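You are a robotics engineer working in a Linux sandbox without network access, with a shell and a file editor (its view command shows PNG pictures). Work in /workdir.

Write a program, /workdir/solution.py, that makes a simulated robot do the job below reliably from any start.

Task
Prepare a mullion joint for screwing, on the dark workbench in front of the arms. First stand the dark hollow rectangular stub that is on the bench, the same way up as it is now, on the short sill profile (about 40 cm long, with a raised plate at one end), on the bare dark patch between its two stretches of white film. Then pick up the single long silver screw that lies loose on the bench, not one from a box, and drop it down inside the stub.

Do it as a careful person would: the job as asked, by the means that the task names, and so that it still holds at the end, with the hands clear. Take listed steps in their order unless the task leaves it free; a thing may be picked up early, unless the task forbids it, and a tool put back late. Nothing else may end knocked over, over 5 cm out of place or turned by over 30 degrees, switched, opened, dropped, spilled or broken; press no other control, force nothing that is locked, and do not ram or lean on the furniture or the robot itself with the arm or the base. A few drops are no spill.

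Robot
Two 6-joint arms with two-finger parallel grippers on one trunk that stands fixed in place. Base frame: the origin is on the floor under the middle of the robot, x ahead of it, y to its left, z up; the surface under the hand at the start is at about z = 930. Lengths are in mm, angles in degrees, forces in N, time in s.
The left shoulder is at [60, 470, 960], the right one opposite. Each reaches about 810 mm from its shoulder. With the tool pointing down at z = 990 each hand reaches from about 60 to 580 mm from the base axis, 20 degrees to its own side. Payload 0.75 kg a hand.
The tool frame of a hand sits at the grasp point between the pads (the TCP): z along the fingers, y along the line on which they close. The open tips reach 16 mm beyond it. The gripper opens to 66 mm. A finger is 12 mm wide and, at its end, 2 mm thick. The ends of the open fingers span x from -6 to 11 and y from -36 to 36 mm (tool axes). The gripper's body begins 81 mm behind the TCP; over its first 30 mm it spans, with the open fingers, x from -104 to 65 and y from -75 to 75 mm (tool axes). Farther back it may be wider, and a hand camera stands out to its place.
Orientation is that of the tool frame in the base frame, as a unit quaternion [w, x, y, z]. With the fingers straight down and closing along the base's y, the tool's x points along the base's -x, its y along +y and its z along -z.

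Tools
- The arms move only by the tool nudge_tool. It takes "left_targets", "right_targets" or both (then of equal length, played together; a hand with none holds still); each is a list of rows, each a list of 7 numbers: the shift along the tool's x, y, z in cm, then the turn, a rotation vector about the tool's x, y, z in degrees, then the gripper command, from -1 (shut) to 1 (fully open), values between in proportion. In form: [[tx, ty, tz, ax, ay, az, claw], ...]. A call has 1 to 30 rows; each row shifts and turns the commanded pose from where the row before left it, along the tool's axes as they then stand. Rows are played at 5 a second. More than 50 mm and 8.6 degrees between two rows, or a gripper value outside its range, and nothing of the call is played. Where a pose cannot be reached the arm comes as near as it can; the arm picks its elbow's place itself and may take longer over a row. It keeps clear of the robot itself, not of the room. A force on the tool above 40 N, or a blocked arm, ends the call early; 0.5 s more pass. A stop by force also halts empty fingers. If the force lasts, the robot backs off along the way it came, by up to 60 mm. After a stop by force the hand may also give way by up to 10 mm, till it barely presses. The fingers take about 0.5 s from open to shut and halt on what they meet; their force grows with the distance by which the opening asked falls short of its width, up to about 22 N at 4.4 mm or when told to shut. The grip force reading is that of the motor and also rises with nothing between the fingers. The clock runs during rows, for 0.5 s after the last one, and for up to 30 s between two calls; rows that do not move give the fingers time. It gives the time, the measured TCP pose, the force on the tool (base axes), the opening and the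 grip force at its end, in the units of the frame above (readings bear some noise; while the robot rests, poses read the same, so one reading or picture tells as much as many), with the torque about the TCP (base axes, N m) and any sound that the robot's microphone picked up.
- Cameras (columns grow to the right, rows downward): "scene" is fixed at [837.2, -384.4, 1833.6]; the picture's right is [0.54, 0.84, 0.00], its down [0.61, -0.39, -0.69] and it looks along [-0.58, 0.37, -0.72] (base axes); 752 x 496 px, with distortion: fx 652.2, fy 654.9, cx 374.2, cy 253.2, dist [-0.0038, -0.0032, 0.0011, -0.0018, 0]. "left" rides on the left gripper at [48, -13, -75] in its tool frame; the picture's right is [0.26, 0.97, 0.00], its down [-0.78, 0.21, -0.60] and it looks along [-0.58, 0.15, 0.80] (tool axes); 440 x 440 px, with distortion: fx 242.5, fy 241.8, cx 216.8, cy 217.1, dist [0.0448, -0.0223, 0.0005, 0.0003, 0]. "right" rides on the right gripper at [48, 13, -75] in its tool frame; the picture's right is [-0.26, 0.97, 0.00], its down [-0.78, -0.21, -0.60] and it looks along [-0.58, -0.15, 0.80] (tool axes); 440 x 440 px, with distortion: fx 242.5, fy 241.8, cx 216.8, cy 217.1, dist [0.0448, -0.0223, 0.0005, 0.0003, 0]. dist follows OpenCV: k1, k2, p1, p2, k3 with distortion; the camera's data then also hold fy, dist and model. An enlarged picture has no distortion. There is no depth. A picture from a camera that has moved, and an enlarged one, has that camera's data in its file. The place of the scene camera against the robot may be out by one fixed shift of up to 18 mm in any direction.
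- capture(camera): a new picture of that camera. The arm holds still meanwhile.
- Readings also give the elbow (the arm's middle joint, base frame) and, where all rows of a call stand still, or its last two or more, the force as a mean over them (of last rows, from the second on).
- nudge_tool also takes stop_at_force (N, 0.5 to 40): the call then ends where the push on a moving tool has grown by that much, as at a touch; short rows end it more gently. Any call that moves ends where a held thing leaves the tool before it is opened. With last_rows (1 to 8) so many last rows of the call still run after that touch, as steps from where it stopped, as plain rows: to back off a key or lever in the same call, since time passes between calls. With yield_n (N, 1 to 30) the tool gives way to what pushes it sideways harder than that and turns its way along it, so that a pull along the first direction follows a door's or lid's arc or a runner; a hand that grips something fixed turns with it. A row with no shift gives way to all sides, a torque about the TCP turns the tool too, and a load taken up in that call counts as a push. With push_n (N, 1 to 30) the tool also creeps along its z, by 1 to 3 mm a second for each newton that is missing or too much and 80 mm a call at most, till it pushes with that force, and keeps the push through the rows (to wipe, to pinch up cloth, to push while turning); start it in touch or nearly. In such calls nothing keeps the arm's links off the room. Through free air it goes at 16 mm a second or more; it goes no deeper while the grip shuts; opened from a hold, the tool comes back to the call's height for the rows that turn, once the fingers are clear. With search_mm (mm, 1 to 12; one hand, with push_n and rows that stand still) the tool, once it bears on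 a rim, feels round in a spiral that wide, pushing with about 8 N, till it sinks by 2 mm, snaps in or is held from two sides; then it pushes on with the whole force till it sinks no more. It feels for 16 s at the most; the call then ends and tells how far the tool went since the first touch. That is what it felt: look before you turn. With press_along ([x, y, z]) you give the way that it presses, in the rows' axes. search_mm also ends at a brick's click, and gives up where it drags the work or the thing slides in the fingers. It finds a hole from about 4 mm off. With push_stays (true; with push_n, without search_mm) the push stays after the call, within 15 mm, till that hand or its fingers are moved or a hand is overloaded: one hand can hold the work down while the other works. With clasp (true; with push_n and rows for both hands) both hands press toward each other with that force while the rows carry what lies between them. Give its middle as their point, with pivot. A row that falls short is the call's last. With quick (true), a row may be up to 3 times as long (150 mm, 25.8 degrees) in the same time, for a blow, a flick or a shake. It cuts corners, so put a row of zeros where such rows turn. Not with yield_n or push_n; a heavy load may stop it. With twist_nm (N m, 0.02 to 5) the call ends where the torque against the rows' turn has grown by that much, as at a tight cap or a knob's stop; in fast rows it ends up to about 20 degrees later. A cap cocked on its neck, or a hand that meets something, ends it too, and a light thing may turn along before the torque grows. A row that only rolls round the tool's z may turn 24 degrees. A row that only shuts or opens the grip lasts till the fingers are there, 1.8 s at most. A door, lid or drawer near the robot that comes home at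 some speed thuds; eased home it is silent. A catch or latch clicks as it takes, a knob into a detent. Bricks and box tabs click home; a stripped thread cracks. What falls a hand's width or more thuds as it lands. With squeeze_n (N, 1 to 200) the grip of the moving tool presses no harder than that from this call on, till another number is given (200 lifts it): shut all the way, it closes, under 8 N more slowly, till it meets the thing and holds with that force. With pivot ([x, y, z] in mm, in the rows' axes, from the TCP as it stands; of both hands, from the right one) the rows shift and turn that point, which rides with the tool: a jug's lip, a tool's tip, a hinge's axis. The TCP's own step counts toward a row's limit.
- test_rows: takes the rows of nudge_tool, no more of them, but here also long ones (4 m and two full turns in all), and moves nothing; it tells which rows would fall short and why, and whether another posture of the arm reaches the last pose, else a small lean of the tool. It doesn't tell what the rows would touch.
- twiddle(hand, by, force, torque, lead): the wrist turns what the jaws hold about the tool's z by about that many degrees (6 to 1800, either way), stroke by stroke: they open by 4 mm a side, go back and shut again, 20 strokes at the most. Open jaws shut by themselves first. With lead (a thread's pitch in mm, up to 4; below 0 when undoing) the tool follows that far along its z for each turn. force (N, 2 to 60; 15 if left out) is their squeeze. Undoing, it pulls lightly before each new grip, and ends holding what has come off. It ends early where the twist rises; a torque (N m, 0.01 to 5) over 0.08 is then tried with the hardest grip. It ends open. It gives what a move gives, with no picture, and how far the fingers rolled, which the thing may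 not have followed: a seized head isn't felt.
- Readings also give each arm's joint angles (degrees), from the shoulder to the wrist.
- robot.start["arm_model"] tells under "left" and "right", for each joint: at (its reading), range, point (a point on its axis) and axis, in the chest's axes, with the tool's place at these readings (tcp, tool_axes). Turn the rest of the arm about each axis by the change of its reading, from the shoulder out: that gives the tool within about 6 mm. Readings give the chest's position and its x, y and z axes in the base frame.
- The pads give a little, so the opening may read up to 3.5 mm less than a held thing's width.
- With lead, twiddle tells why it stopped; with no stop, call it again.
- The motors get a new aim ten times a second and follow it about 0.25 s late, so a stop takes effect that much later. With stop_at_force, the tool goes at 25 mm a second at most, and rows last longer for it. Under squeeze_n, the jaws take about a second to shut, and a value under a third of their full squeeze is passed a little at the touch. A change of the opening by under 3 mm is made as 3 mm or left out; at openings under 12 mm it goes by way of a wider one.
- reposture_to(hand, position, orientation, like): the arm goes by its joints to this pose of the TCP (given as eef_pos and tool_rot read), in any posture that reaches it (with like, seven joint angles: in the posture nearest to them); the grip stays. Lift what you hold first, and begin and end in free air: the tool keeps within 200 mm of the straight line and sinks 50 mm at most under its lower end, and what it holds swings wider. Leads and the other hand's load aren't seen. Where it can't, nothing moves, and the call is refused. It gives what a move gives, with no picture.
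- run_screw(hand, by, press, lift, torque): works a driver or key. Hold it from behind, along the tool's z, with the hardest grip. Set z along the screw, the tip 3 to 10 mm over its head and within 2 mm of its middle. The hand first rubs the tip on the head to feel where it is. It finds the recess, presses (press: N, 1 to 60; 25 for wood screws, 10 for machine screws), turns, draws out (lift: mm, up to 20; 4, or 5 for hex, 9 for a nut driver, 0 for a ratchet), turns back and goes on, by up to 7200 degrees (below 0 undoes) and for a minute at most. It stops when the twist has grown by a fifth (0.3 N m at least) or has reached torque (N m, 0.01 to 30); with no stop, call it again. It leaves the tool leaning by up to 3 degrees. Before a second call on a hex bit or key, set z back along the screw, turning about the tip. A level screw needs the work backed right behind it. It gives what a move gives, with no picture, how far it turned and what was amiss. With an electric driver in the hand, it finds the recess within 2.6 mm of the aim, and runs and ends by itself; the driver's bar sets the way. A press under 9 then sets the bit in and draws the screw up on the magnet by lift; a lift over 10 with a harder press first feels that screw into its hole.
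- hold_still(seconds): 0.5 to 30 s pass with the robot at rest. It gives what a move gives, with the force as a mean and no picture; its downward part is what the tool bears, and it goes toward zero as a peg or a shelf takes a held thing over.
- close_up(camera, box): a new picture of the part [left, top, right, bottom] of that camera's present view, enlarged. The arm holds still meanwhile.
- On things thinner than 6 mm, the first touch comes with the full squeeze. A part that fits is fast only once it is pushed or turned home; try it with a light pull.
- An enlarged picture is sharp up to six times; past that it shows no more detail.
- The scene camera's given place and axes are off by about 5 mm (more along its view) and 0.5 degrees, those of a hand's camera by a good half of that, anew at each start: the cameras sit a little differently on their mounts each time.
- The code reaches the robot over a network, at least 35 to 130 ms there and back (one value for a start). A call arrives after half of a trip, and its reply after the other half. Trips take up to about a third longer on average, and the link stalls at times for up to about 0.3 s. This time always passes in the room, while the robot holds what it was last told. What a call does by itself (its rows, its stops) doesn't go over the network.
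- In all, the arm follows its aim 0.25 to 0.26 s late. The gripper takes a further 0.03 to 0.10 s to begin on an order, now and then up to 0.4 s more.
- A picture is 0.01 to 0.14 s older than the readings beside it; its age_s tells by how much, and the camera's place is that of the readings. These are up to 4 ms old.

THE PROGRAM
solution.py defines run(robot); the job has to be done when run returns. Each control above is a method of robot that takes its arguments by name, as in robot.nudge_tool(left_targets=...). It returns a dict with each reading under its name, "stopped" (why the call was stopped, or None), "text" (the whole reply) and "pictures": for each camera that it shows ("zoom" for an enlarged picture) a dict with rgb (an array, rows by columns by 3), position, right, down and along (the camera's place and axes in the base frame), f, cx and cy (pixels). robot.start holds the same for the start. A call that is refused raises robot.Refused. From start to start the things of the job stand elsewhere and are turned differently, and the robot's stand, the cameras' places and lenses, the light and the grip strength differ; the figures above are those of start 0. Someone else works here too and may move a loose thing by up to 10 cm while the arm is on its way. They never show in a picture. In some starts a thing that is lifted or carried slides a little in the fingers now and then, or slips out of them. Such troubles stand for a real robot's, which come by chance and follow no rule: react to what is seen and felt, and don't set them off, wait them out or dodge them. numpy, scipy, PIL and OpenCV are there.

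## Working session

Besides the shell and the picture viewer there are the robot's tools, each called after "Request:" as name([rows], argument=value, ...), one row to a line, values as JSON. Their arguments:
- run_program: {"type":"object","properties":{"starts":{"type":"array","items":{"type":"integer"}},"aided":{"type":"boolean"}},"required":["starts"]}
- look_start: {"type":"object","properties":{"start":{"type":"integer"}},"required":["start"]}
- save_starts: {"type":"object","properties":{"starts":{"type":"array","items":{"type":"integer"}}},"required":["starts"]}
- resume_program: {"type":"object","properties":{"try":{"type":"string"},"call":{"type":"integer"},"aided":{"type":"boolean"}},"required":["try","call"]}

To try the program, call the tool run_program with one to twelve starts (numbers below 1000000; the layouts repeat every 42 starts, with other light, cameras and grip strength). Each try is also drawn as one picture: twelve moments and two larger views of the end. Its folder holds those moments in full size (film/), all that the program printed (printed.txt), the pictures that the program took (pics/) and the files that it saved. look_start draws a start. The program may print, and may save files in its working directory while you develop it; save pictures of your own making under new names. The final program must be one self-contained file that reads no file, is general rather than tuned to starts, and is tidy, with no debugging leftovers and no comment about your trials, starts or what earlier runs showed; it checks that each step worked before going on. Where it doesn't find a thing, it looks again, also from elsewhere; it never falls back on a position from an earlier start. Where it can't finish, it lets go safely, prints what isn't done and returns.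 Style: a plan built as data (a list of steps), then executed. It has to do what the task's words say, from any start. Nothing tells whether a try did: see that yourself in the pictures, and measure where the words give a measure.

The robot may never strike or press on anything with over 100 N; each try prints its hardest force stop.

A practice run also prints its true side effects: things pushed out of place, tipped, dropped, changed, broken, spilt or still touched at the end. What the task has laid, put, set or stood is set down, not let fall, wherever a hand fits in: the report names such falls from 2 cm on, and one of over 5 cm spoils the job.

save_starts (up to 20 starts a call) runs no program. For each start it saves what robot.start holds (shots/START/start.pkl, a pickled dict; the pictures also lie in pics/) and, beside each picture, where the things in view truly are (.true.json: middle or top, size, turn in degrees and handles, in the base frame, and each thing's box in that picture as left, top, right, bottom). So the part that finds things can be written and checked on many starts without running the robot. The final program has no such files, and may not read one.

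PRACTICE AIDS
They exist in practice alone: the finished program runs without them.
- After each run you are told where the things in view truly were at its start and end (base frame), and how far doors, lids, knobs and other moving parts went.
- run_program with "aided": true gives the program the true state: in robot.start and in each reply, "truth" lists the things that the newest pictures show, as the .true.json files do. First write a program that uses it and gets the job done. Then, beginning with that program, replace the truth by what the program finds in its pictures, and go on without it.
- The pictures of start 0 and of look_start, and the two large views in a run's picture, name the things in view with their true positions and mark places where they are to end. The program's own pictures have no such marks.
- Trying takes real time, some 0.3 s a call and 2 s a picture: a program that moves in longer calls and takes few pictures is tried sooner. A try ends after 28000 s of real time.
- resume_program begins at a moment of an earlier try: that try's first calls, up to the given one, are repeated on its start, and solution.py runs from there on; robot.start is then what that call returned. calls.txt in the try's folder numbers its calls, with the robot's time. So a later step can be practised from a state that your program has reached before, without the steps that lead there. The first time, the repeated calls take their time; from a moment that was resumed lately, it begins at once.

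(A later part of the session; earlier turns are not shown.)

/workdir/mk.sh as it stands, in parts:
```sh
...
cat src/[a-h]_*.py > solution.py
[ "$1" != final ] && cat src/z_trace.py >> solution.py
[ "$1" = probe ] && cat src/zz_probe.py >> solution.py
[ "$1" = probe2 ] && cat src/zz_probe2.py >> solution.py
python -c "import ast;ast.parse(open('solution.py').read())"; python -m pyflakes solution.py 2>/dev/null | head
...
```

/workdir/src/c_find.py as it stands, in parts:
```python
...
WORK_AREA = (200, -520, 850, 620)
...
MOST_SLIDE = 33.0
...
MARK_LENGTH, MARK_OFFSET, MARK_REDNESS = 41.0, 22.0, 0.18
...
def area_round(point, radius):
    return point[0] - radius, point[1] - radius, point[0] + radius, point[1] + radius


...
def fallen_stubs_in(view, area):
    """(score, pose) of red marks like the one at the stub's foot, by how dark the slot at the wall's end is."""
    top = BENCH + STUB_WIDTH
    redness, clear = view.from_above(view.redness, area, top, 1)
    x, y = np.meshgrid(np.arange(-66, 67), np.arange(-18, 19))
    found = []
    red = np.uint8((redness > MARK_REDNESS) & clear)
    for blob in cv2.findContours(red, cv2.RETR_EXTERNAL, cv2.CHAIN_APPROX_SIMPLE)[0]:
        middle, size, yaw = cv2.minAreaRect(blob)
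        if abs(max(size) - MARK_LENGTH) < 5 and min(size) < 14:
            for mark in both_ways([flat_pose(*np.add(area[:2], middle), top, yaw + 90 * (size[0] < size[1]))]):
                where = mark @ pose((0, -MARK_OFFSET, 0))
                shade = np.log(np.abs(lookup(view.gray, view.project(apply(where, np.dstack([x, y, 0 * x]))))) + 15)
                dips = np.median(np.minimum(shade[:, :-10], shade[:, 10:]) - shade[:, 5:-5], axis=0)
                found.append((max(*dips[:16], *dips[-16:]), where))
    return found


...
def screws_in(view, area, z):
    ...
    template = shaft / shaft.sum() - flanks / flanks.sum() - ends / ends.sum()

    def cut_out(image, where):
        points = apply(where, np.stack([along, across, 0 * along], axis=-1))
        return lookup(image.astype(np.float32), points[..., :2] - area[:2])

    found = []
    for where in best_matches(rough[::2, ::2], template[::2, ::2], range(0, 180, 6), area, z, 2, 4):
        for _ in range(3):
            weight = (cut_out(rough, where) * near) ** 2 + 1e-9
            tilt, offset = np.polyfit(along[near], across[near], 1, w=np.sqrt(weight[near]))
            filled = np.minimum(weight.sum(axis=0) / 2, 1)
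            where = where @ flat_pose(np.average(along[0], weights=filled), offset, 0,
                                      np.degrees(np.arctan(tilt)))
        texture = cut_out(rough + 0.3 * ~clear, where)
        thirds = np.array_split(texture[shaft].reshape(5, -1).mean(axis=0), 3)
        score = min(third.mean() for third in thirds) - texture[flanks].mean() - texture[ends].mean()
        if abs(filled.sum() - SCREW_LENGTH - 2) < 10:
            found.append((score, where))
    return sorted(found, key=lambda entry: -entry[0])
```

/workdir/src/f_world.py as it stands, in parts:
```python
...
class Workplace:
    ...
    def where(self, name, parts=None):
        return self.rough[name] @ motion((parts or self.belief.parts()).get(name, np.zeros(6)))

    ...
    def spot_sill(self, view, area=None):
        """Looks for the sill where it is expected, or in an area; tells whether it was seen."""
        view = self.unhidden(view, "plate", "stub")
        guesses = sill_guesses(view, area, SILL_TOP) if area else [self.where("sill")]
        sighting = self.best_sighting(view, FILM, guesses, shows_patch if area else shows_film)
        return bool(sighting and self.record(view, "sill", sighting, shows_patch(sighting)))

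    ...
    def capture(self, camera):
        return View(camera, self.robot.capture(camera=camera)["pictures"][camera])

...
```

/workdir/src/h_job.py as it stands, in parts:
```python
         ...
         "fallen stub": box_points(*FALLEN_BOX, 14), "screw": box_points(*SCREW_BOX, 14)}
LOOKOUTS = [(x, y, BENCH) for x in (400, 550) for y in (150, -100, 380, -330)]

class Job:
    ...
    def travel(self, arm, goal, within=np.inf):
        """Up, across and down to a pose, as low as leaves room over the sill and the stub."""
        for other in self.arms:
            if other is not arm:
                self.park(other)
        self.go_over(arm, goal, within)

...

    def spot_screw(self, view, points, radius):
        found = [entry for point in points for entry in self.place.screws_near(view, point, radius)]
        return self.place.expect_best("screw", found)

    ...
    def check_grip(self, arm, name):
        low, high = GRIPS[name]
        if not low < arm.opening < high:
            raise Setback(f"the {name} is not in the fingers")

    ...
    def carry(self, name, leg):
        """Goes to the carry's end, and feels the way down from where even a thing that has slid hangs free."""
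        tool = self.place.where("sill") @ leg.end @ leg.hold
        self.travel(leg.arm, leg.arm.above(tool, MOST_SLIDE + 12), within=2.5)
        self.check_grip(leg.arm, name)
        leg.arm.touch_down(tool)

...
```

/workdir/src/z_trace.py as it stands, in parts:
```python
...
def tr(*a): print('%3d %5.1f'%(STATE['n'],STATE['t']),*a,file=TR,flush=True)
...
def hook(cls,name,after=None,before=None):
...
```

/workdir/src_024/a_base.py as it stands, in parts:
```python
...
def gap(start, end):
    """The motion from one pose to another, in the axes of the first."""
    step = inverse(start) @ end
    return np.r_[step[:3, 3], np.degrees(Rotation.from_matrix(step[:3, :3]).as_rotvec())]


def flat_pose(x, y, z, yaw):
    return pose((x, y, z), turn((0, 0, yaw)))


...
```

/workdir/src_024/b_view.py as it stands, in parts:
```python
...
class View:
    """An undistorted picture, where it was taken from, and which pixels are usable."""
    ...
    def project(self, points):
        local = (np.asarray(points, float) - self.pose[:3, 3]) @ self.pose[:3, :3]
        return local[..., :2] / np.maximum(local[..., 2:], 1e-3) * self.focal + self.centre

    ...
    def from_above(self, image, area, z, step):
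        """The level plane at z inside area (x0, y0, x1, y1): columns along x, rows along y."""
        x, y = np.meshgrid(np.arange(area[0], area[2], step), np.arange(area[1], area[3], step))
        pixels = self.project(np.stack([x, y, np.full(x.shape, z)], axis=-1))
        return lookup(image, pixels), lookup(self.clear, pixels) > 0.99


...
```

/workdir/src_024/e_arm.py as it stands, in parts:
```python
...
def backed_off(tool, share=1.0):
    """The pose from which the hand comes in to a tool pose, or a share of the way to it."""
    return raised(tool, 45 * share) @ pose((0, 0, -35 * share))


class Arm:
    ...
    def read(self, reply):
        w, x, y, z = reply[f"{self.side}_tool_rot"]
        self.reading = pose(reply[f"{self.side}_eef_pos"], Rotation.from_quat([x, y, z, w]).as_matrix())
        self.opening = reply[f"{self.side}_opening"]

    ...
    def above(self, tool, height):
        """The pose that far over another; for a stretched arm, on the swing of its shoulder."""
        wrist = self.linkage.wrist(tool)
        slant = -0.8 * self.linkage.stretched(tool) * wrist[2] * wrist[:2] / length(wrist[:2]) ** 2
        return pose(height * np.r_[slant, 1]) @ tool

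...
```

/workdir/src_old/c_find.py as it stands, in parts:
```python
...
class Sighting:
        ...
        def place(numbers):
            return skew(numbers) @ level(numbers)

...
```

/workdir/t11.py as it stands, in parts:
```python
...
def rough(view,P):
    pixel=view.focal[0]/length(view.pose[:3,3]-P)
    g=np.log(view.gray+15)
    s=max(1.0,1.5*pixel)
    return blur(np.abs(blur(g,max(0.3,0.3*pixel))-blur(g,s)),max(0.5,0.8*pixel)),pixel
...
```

```bash
cd /workdir && awk '$1>=99 && $1<=131' runs/025_start149/trace.txt | grep -vE 'sight|record|screw' | cut -c1-150 | awk '!/moved/ || $1>=120' | head -30; python - <<'E'
import pickle,numpy as np,cv2
L=pickle.load(open('runs/025_start149/log.pkl','rb'))
ims=[]
for i in range(125,132):
    k,kw,r=L[i]
    if k=='capture':
        im=list(r['pictures'].values())[0]['rgb']; print(i,kw)
        if kw['camera']=='scene':
            b=[x for x in r['truth'] if x['name']=='grey mullion stub'][0]['box']; cx,cy=(b[0]+b[2])//2,(b[1]+b[3])//2
            im=cv2.resize(im[cy-55:cy+55,cx-55:cx+55],(440,440),interpolation=cv2.INTER_CUBIC)
        ims.append(im)
cv2.imwrite('v/a.png',np.hstack(ims)[...,::-1])
E
```

```text
 99 155.7       truth  stub [340.0, 310.0, 957.0] 90.0 tilt 90
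 99 155.7     fallen scene [('0.42', '[338.5 306.0 984.0 y90.0]'), ('0.01', '[294.5 306.0 984.0 y-90.0]')]
 99 155.7 ROLL_STUB
 99 155.7 PICK_UP fallen stub
 99 155.7   leg fallen stub left cost 5.6 [0.0 0.0 -12.0 | 180.0 -0.0 0.0] 66.0 [-52.3 209.0 5.4 y30.0]
 99 155.7 SURVEY
100 165.0 CONFIRM fallen stub
101 165.0       truth  stub [340.0, 310.0, 957.0] 90.0 tilt 90
101 165.0     fallen left [('2.27', '[338.0 306.5 984.0 y90.0]'), ('0.00', '[294.0 306.5 984.0 y-90.0]')]
101 165.0   leg fallen stub left cost 5.5 [0.0 0.0 -12.0 | 180.0 -0.0 0.0] 66.0 [-52.3 209.0 5.4 y30.0]
101 165.0     grip 66.0 -> 66.0 [336.2 302.5 1054.4 | -90.3 0.6 -0.5]
104 174.2     grip 0 -> 44.9 [338.5 307.9 973.1 | -89.4 -0.0 0.2]
120 192.0     moved l 1 [347.2 209.3 973.0 | -60.8 0.5 57.6] err [-0.8 -0.7  9.5] op 44.9 F [-5. -1. 15.]
121 192.8     moved l 1 [347.2 209.1 973.2 | -60.9 0.5 57.8] err [-0.8 -0.9  2.2] op 44.9 F [-5.  8.  5.]
121 192.8   touched at -1.5
122 193.7     grip 66.0 -> 66.0 [346.7 209.9 971.0 | -60.9 -0.3 57.4]
123 195.3     moved l 5 [290.4 179.0 972.4 | -61.0 -0.2 57.6] err [0.1 1.3 1.5] op 66.0 F [-2. 14. -0.]
123 195.3 LET_GO
123 195.3     grip 66.0 -> 66.0 [290.4 179.0 972.4 | -61.0 -0.2 57.6]
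124 198.1     moved l 11 [263.0 163.8 1037.6 | -61.3 -0.4 57.7] err [-1.5 -0.8  1.4] op 66.0 F [ 1. -1. -8.]
124 198.1     grip 66.0 -> 66.0 [263.0 163.8 1037.6 | -61.3 -0.4 57.7]
125 198.1       truth  stub [306.0, 188.0, 957.0] 119.0 tilt 90
125 198.1     fallen scene []
126 207.0     moved l 25 [301.8 470.4 1171.4 | 0.1 0.4 -1.0] err [1.7 0.6 1.3] op 66.0 F [-10.  -0. -10.]
127 207.0       truth  stub [306.0, 188.0, 957.0] 119.0 tilt 90
127 207.0     fallen scene []
128 216.2     moved l 27 [344.2 206.9 1090.9 | -42.5 -0.1 0.5] err [-0.7  0.3  0.9] op 66.0 F [ 13. -13.   8.]
129 216.2       truth  stub [306.0, 188.0, 957.0] 119.0 tilt 90
129 216.2     fallen left [('0.00', '[305.6 184.5 984.0 y119.4]'), ('0.01', '[267.3 162.9 984.0 y-60.6]')]
130 221.1     moved l 4 [378.1 169.6 1095.0 | -43.3 9.8 0.3] err [-0.4 -0.6 -2.4] op 66.0 F [-12.  12.  -7.]
125 {'camera': 'scene'}Traceback (most recent call last):
  File "<stdin>", line 9, in <module>
KeyError: 'box'
```

View /workdir/v/a.png

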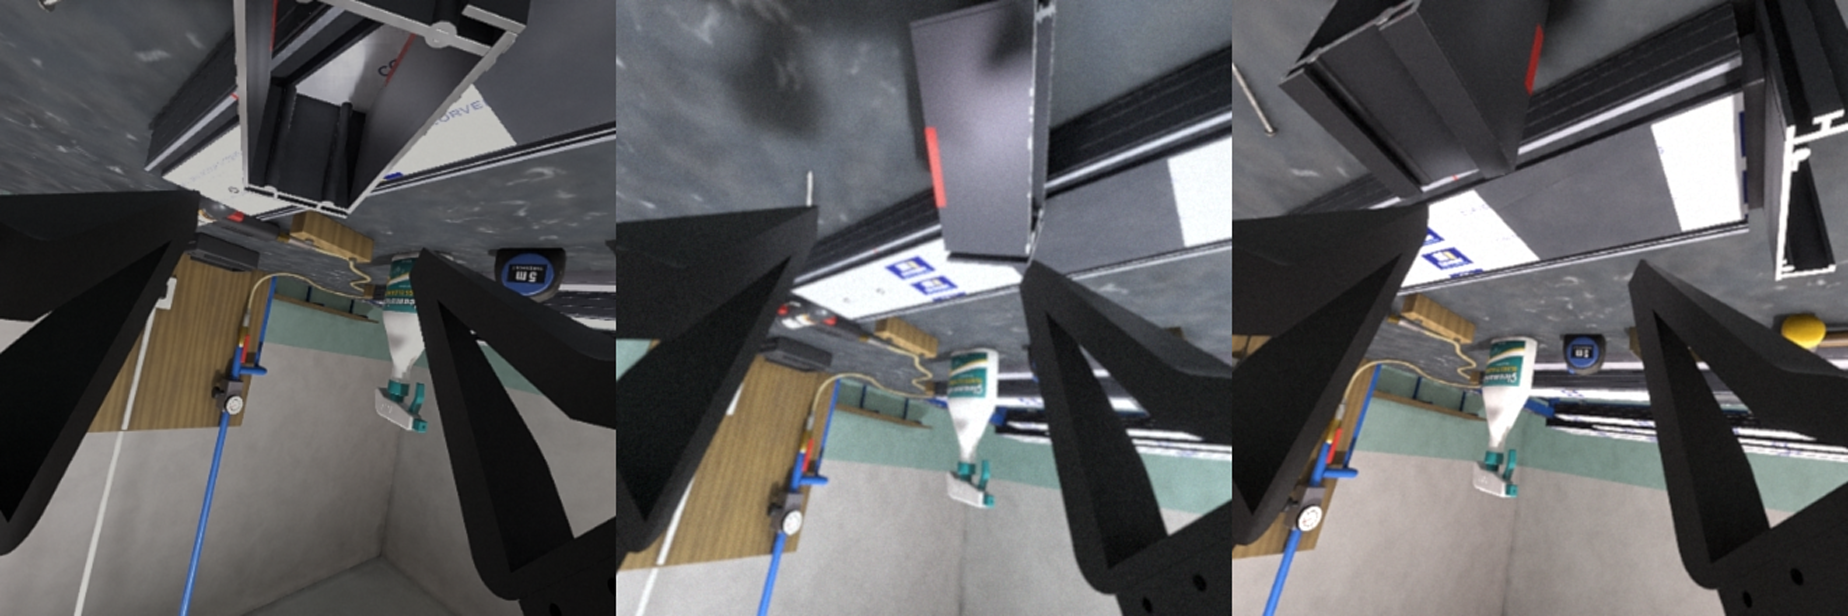

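```bash
cd /workdir && python - <<'E'
exec(open('dev.py').read())
L=pickle.load(open('runs/025_start149/log.pkl','rb'))
ims=[]
for i in range(126,132):
    k,kw,r=L[i]
    if k=='capture':
        pic=list(r['pictures'].values())[0]; im=pic['rgb']; print(i,kw)
        if kw['camera']=='scene':
            cx,cy=View('scene',pic).project(np.array([306,188,957.])).astype(int)
            im=cv2.resize(im[cy-55:cy+55,cx-55:cx+55],(440,440),interpolation=cv2.INTER_CUBIC)
        ims.append(im)
cv2.imwrite('v/a.png',np.hstack(ims)[...,::-1])
E
```

```text
127 {'camera': 'scene'}
129 {'camera': 'left'}
131 {'camera': 'left'}
```

View /workdir/v/a.png

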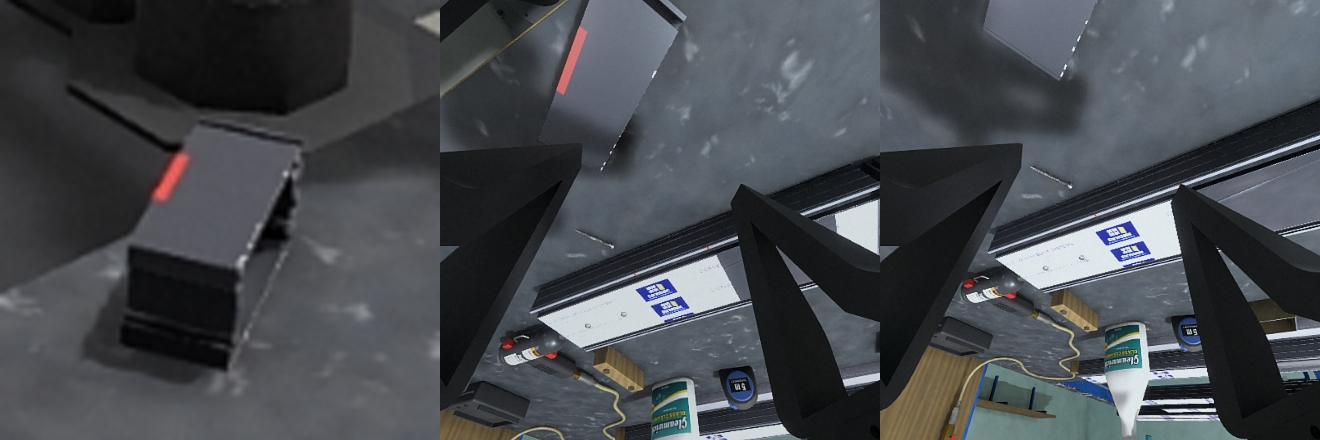

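```bash
cd /workdir && cat > t30.py <<'E'
exec(open('dev.py').read())
import sys
for run_ in sys.argv[1:]:
  L=pickle.load(open(run_+'/log.pkl','rb')); last=None
  for i,(k,kw,r) in enumerate(L):
    if k!='capture' or kw['camera']!='scene': continue
    T=[x for x in r['truth'] if x['name']=='grey mullion stub']
    if not T or abs(T[0]['tilt']-90)>3 or T[0]['centre'][2]>965 or T[0]['centre']==last: continue
    last=T[0]['centre']
    v=View('scene',r['pictures']['scene']); area=area_round(last,70)
    red,clear=v.from_above(v.redness,area,984,1)
    out=[]
    for b in cv2.findContours(np.uint8(red>.18),cv2.RETR_EXTERNAL,cv2.CHAIN_APPROX_SIMPLE)[0]:
        m,s,y=cv2.minAreaRect(b); out.append('%.0fx%.0f'%(max(s),min(s)))
    print(run_[5:],i,last,T[0]['yaw'],out,['%.2f'%a for a,w in fallen_stubs_in(v,area)])
E
python t30.py runs/025_start* runs/019_start* runs/020_start*
```

```text
025_start149 42 [340.0, 300.0, 957.0] 150.0 ['45x11'] ['-0.00', '0.24']
025_start149 99 [340.0, 310.0, 957.0] 90.0 ['43x12'] ['0.41', '0.01']
025_start149 125 [306.0, 188.0, 957.0] 119.0 ['48x11'] []
025_start150 39 [344.0, 255.0, 957.0] 117.0 ['41x11', '42x12'] ['0.00', '0.42', '0.16', '0.40']
025_start150 63 [308.0, 135.0, 957.0] 119.0 ['41x12', '43x14'] ['-0.00', '0.24', '0.11', '0.33']
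025_start151 38 [337.0, 61.0, 957.0] 90.0 ['45x16', '24x10'] []
025_start151 103 [335.0, 13.0, 957.0] 89.0 ['43x11'] ['0.55', '-0.00']
025_start152 44 [397.0, 161.0, 957.0] 82.0 ['45x15', '42x11'] ['0.00', '0.12']
025_start152 99 [412.0, 169.0, 957.0] 122.0 ['45x10'] ['0.90', '-0.01']
019_start125 24 [405.0, 73.0, 957.0] -72.0 ['47x9'] []
019_start126 22 [399.0, 168.0, 957.0] 110.0 ['45x13', '42x10'] ['0.01', '0.97', '0.00', '0.25']
019_start129 24 [475.0, 66.0, 957.0] 103.0 ['29x10'] []
019_start130 27 [399.0, -49.0, 957.0] -41.0 ['40x10', '42x13'] ['-0.00', '0.16', '-0.00', '1.09']
020_start129 25 [474.0, 65.0, 957.0] 103.0 ['28x10'] []
020_start129 57 [404.0, 111.0, 957.0] 152.0 ['17x10', '34x12'] []
020_start129 87 [403.0, 210.0, 957.0] 173.0 ['40x10', '41x10'] ['-0.01', '0.84', '0.01', '0.19']
020_start130 27 [405.0, -34.0, 957.0] -37.0 ['40x10', '43x13'] ['0.00', '0.11', '-0.00', '0.97']
020_start130 57 [339.0, 79.0, 957.0] -67.0 ['43x13', '38x11'] ['-0.01', '0.92', '-0.00', '0.09']
020_start130 86 [385.0, 163.0, 957.0] -10.0 ['43x9'] ['-0.00', '0.88']
020_start130 112 [389.0, 270.0, 957.0] -40.0 ['43x10', '40x9'] ['0.00', '0.84', '-0.02', '0.11']
```

```bash
cd /workdir && cat > t31.py <<'E'
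import pickle,glob,numpy as np,collections
from multiprocessing import Pool
def one(f):
    try: L=pickle.load(open(f,'rb'))
    except Exception: return []
    last={}; out=[]; near=collections.defaultdict(lambda:1e9)
    for i,(k,kw,r) in enumerate(L):
        if not isinstance(r,dict): continue
        if 'left_eef_pos' in r:
            for n,c in last.items():
                near[n]=min(near[n],*[np.linalg.norm(np.subtract(r[s+'_eef_pos'],c)) for s in('left','right')])
        if k not in('capture','start'): continue
        names=collections.Counter(t['name'] for t in r.get('truth') or [])
        for t in r.get('truth') or []:
            n=t['name']; c=t.get('centre') or t.get('top')
            if names[n]>1 or c is None or 'scrap' in n or 'bore' in n: continue
            if n in last and np.linalg.norm(np.subtract(c,last[n]))>8 and near[n]>60: out.append((f[5:-8],i,n,last[n],c,round(near[n])))
            last[n]=c; near[n]=1e9
    return out
fs=sorted(glob.glob('runs/*/log.pkl')); print(len(fs))
res=sum(Pool(2).map(one,fs),[]); print(len(res))
for e in res[:30]: print(*e)
E
python t31.py; grep -A6 'CONFIRM stub' runs/024_start*/trace.txt | grep -c 'nosight.*film'; for d in runs/024_start* runs/018_start*; do awk '/LET_GO/{g=1} g&&/CONFIRM stub/{c=1;next} c&&/(sight).*film/{print $3,$7,$9,$11; c=0; g=0} c&&/moved/{print "none"; c=0; g=0}' $d/trace.txt | tr '\n' ';'; echo; done
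```

```text
104
0
sight 0.28 0.98 59;sight 0.34 0.92 66;sight 0.25 0.96 51;none;
sight 0.36 0.93 71;sight 0.39 0.94 78;
sight 0.37 0.95 75;sight 0.39 0.94 79;
sight 0.29 0.98 60;none;
sight 0.31 0.97 65;sight 0.26 0.91 50;
sight 0.36 0.96 74;sight 0.37 0.95 75;
sight 0.35 0.87 65;sight 0.38 0.94 75;
sight 0.31 0.94 62;sight 0.28 0.92 55;sight 0.23 0.96 48;
sight 0.37 0.90 71;sight 0.38 0.93 76;sight 0.39 0.93 77;
sight 0.29 0.97 59;none;
sight 0.38 0.96 77;sight 0.38 0.96 78;
sight 0.34 0.95 69;sight 0.30 0.94 60;
sight 0.39 0.93 78;sight 0.39 0.95 79;
sight 0.34 0.97 71;sight 0.29 0.97 60;
sight 0.37 0.95 75;sight 0.37 0.95 75;

sight 0.29 0.97 59;sight 0.27 0.93 54;sight 0.27 0.91 52;
sight 0.31 0.95 63;sight 0.31 0.94 63;sight 0.23 0.98 48;
sight 0.27 0.97 56;none;
none;sight 0.34 0.90 65;sight 0.27 0.95 55;
sight 0.37 0.95 74;sight 0.38 0.95 77;
none;sight 0.31 0.96 64;sight 0.30 0.92 58;sight 0.29 0.94 58;
sight 0.33 0.93 66;none;
sight 0.34 0.93 68;sight 0.38 0.91 73;multiprocessing.pool.RemoteTraceback: 
"""
Traceback (most recent call last):
  File "/workdir/t31.py", line 7, in one
    for i,(k,kw,r) in enumerate(L):
          ^^^^^^^^
ValueError: not enough values to unpack (expected 3, got 2)
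"""

The above exception was the direct cause of the following exception:

Traceback (most recent call last):
  File "/workdir/t31.py", line 21, in <module>
    res=sum(Pool(2).map(one,fs),[]); print(len(res))
            ~~~~~~~~~~~^^^^^^^^
ValueError: not enough values to unpack (expected 3, got 2)
```

```bash
cd /workdir && sed -i 's/    last={}; out=\[\]/    if len(L[0])!=3 or len(L[-1])!=3: return []\n    last={}; out=[]/' t31.py && python t31.py 2>&1 | tail -32; ls runs | cut -d_ -f2 | sed 's/start//' | sort -n | uniq | wc -l
```

```text
104
2
013_start35 58 grey mullion stub [407.0, 44.0, 955.0] [464.0, -14.0, 955.0] 63
016_start55 33 short screw [905.0, 282.0, 943.0] [905.0, 250.0, 943.0] 358
75
```

```bash
cd /workdir && awk '$1>=8 && $1<=62' runs/013_start35/trace.txt | grep -vE 'sight|record|screws|near|truth screw' | cut -c1-140 | awk '!/moved l 1 |moved r 1 /' | head -50; cat runs/013_start35/printed.txt
```

```text
 10  21.6     moved l 57 [364.1 155.0 958.6 | -7.3 8.4 -4.3] err [-125.7  -34.3 -125.5] op 66.0 F [ 2. -1.  6.]
 11  21.6       truth  stub [439.0, 11.0, 955.0] 40.0 tilt 0
 12  23.6 STOPPED stopped in row 4 (left hand): the force on the tool passed its limit at 40 N (the readings are from after the stop); the c
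 12  23.6 RECOVER
 12  23.6 LET_GO
 12  23.6     grip 66.0 -> 66.0 [338.2 135.4 937.4 | 2.9 4.5 -3.9]
 13  26.6     moved l 12 [341.4 142.7 1025.3 | 2.5 5.6 -5.5] err [6.1 5.1 8.1] op 66.0 F [-0.  1. -9.]
 13  26.6     grip 66.0 -> 66.0 [341.4 142.7 1025.3 | 2.5 5.6 -5.5]
 13  26.6 LET_GO
 13  26.6     grip 66.0 -> 66.0 [274.0 -320.2 1191.8 | -0.5 0.3 0.2]
 14  28.4     moved r 24 [260.5 -174.2 1228.2 | -0.9 1.4 1.5] err [-13.3 146.1 -43.6] op 66.0 F [-11. -18. -24.]
 14  28.4     grip 66.0 -> 66.0 [260.5 -174.2 1228.2 | -0.9 1.4 1.5]
 15  28.4       truth  stub [439.0, 11.0, 955.0] 40.0 tilt 0
 17  36.8     moved l 33 [299.9 484.3 1171.1 | 0.9 1.0 -2.2] err [-0.1 14.3  1. ] op 66.0 F [11. -0.  8.]
 19  40.1     moved r 35 [269.0 -238.2 1144.3 | -1.0 0.5 -0.3] err [-31.  231.8 -25.8] op 66.0 F [12. 12. 11.]
 20  40.1       truth  stub [439.0, 11.0, 955.0] 40.0 tilt 0
 21  42.6     moved r 11 [263.3 -43.7 1144.0 | -1.5 1.2 0.8] err [-36.7 426.3 -26.1] op 66.0 F [ -6. -13.  -9.]
 22  49.0     moved l 29 [489.2 190.5 1090.1 | -32.9 25.2 -0.8] err [-0.6  1.2  6. ] op 66.0 F [ 18. -11.   9.]
 23  49.0       truth  stub [439.0, 11.0, 955.0] 40.0 tilt 0
 24  56.0     moved l 28 [302.2 480.4 1169.4 | 0.8 0.2 -1.9] err [ 2.2 10.4 -0.7] op 66.0 F [12. -0.  9.]
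 26  61.3     moved r 40 [458.8 -103.0 1019.1 | 29.8 23.2 1.6] err [-33.9  40.3 -65. ] op 66.0 F [19. 17.  5.]
 27  61.3       truth  stub [439.0, 11.0, 955.0] 40.0 tilt 0
 29  74.2     moved r 54 [211.5 -377.4 1102.2 | -5.2 -0.1 3.8] err [-88.5  92.6 -67.9] op 66.0 F [9. 7. 8.]
 30  77.6     moved l 14 [509.0 392.6 1096.3 | -9.7 14.7 -0.3] err [2.3 4.7 2.1] op 66.0 F [20. -3.  9.]
 31  77.6       truth  stub [439.0, 11.0, 955.0] 40.0 tilt 0
 32  81.8     moved l 14 [299.4 481.1 1167.1 | 1.3 -0.0 -0.3] err [-0.6 11.1 -3. ] op 66.0 F [11. -2.  9.]
 33  85.5     moved r 12 [436.0 -308.1 1036.9 | 9.3 13.5 2.1] err [-71.7  34.  -57.3] op 66.0 F [8. 3. 6.]
 34  85.5       truth  stub [439.0, 11.0, 955.0] 40.0 tilt 0
 35  90.6     moved r 18 [214.3 -390.8 1105.1 | -5.7 -1.6 2.6] err [-85.7  79.2 -65. ] op 66.0 F [9. 5. 9.]
 36  97.2     moved l 30 [364.4 155.8 1103.7 | -44.6 5.8 1.4] err [-5.1 -4.7  4.3] op 66.0 F [ 15. -15.  10.]
 37  97.2       truth  stub [439.0, 11.0, 955.0] 40.0 tilt 0
 39 106.8     moved l 37 [298.2 474.9 1167.2 | 0.5 -0.7 -1.6] err [-1.8  4.9 -2.9] op 66.0 F [12. -1.  9.]
 40 109.8     moved r 10 [213.1 -398.7 1104.6 | -5.9 -3.7 2.3] err [-86.9  71.3 -65.5] op 66.0 F [4. 2. 2.]
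 41 109.8       truth  stub [439.0, 11.0, 955.0] 40.0 tilt 0
 44 109.8 PICK_UP stub
 44 109.8   leg stub right cost 27.3 [0.0 0.0 -22.0 | 0.0 35.0 0.0] 66.0 [-50.0 205.0 5.0 y0.0]
 44 109.8 SURVEY
 45 115.2     moved r 16 [377.6 8.5 1046.6 | 50.2 33.4 -1.6] err [ -8.9  55.3 -48.1] op 66.0 F [6. 8. 7.]
 46 115.2       truth  stub [439.0, 11.0, 955.0] 40.0 tilt 0
 47 119.6     moved r 15 [526.0 -229.1 994.5 | 21.4 35.0 -1.3] err [-38.2  -5.  -87.8] op 66.0 F [18.  9.  3.]
 48 119.6       truth  stub [439.0, 11.0, 955.0] 40.0 tilt 0
 49 125.7     moved r 22 [537.8 1.5 997.0 | 42.0 44.3 -2.6] err [-12.8  24.  -87.3] op 66.0 F [-20. -19.  -4.]
 50 125.7       truth  stub [439.0, 11.0, 955.0] 40.0 tilt 0
 51 130.8     moved r 20 [436.2 33.6 985.1 | 32.5 35.0 0.4] err [ 13.3  32.9 -46.6] op 66.0 F [14. 20.  4.]
 51 130.8 CONFIRM stub
 52 130.8       truth  stub [413.0, 25.0, 963.0] 41.0 tilt 21
 52 130.8 RECOVER
 52 130.8 LET_GO
 52 130.8     grip 66.0 -> 66.0 [436.1 33.6 985.1 | 32.5 35.0 0.4]
 53 135.2     moved r 14 [435.7 55.0 1013.1 | 29.1 33.6 0.3] err [ 16.3  32.4 -45.7] op 66.0 F [ 2.  2. -6.]
Trying to find the sill and the stub: stopped in row 4 (left hand): the force on the tool passed its limit at 40 N (the readings are from after the stop); the commanded pose is now the measured one
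Trying to stand the stub on the bare patch: the stub is not to be seen where it was
Trying to find the sill and the stub: stopped in row 30 (right hand): the force on the tool passed its limit at 40 N (the readings are from after the stop); the commanded pose is now the measured one
Trying to stand the stub on the bare patch: stopped in row 3 (right hand): the force on the tool passed its limit at 40 N (the readings are from after the stop); the commanded pose is now the measured one
Trying to stand the stub on the bare patch: stopped in row 7 (left hand): the held thing left the tool; the commanded pose is now the measured one
Trying to drop the screw into the stub: the screw is not to be seen where it was
Trying to drop the screw into the stub: the screw is not to be seen where it was
Trying to drop the screw into the stub: the screw is not to be seen where it was
Trying to drop the screw into the stub: stopped in row 6 (right hand): the force on the tool passed its limit at 40 N (the readings are from after the stop); the commanded pose is now the measured one
Done: find the sill and the stub
Done: find the screw
Done: stand the stub on the bare patch
Done: drop the screw into the stub
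Done: take the hands clear
```

```bash
cd /workdir && python - <<'E'
def sub(f,a,b):
    s=open(f).read(); assert s.count(a)==1,(f,a,s.count(a)); open(f,'w').write(s.replace(a,b))
c='src/c_find.py'; h='src/h_job.py'
sub(c,'if abs(max(size) - MARK_LENGTH) < 5 and min(size) < 14:','if -5 < max(size) - MARK_LENGTH < 9 and min(size) < 14:')
sub(h,'for x in (400, 550) for y','for x in (400, 300, 550) for y')
sub(h,'''        tool = self.place.where("sill") @ leg.end @ leg.hold
        self.travel(leg.arm, leg.arm.above(tool, MOST_SLIDE + 12), within=2.5)
        self.check_grip(leg.arm, name)
''','''        for _ in range(3):
            tool = self.place.where("sill") @ leg.end @ leg.hold
            self.travel(leg.arm, leg.arm.above(tool, MOST_SLIDE + 12), within=2.5)
            self.check_sill()
            if length(gap(tool, self.place.where("sill") @ leg.end @ leg.hold)[:3]) < 4:
                break
        self.check_grip(leg.arm, name)
''')
sub(h,'''    def spot_screw(self, view, points, radius):
''','''    def check_sill(self):
        """Follows the sill if it has been moved; if it is not to be seen, it has to be found again later."""
        view = self.place.capture("scene")
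        if not (self.place.spot_sill(view) or self.place.spot_sill(view, WORK_AREA)):
            self.place.known.discard("sill")

    def spot_screw(self, view, points, radius):
''')
open('src/z_trace.py','a').write('''hook(Job,'check_sill',lambda r,self: tr('  CHECK_SILL','sill' in self.place.known))
''')
open('src/zz_probe2.py','w').write('''

# ======== practice probe: shifts what is believed, as if a thing had been moved
PR={'done':set()}
def _shift(job,name):
    if name in PR['done']: return
    PR['done'].add(name)
    rng=np.random.default_rng(int(job.place.robot.start['pictures']['scene']['rgb'].sum())+len(name))
    a=rng.uniform(0,6.28); d=rng.uniform(30,100)
    job.place.rough[name]=job.place.rough[name]@flat_pose(d*np.cos(a),d*np.sin(a),0,rng.uniform(-1,1)*(8 if name=='sill' else 25))
    print('PROBE shifted',name,round(d*np.cos(a)),round(d*np.sin(a))); tr('PROBE',name)
_tv=Job.travel
def _travel(self,arm,goal,within=np.inf):
    import sys
    f=sys._getframe(1)
    if f.f_code.co_name=='approach' and f.f_locals['name'] not in PR['done']:
        name=f.f_locals['name']; _shift(self,name); goal=backed_off(self.place.where(name)@f.f_locals['leg'].hold)
    return _tv(self,arm,goal,within)
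Job.travel=_travel
_ca=Job.carry
def _carry(self,name,leg):
    if leg.end[2,3]>40 and abs(leg.end[1,3])<1: _shift(self,'sill')
    return _ca(self,name,leg)
Job.carry=_carry
''')
E
./mk.sh probe2
```

```text
1520 solution.py
```

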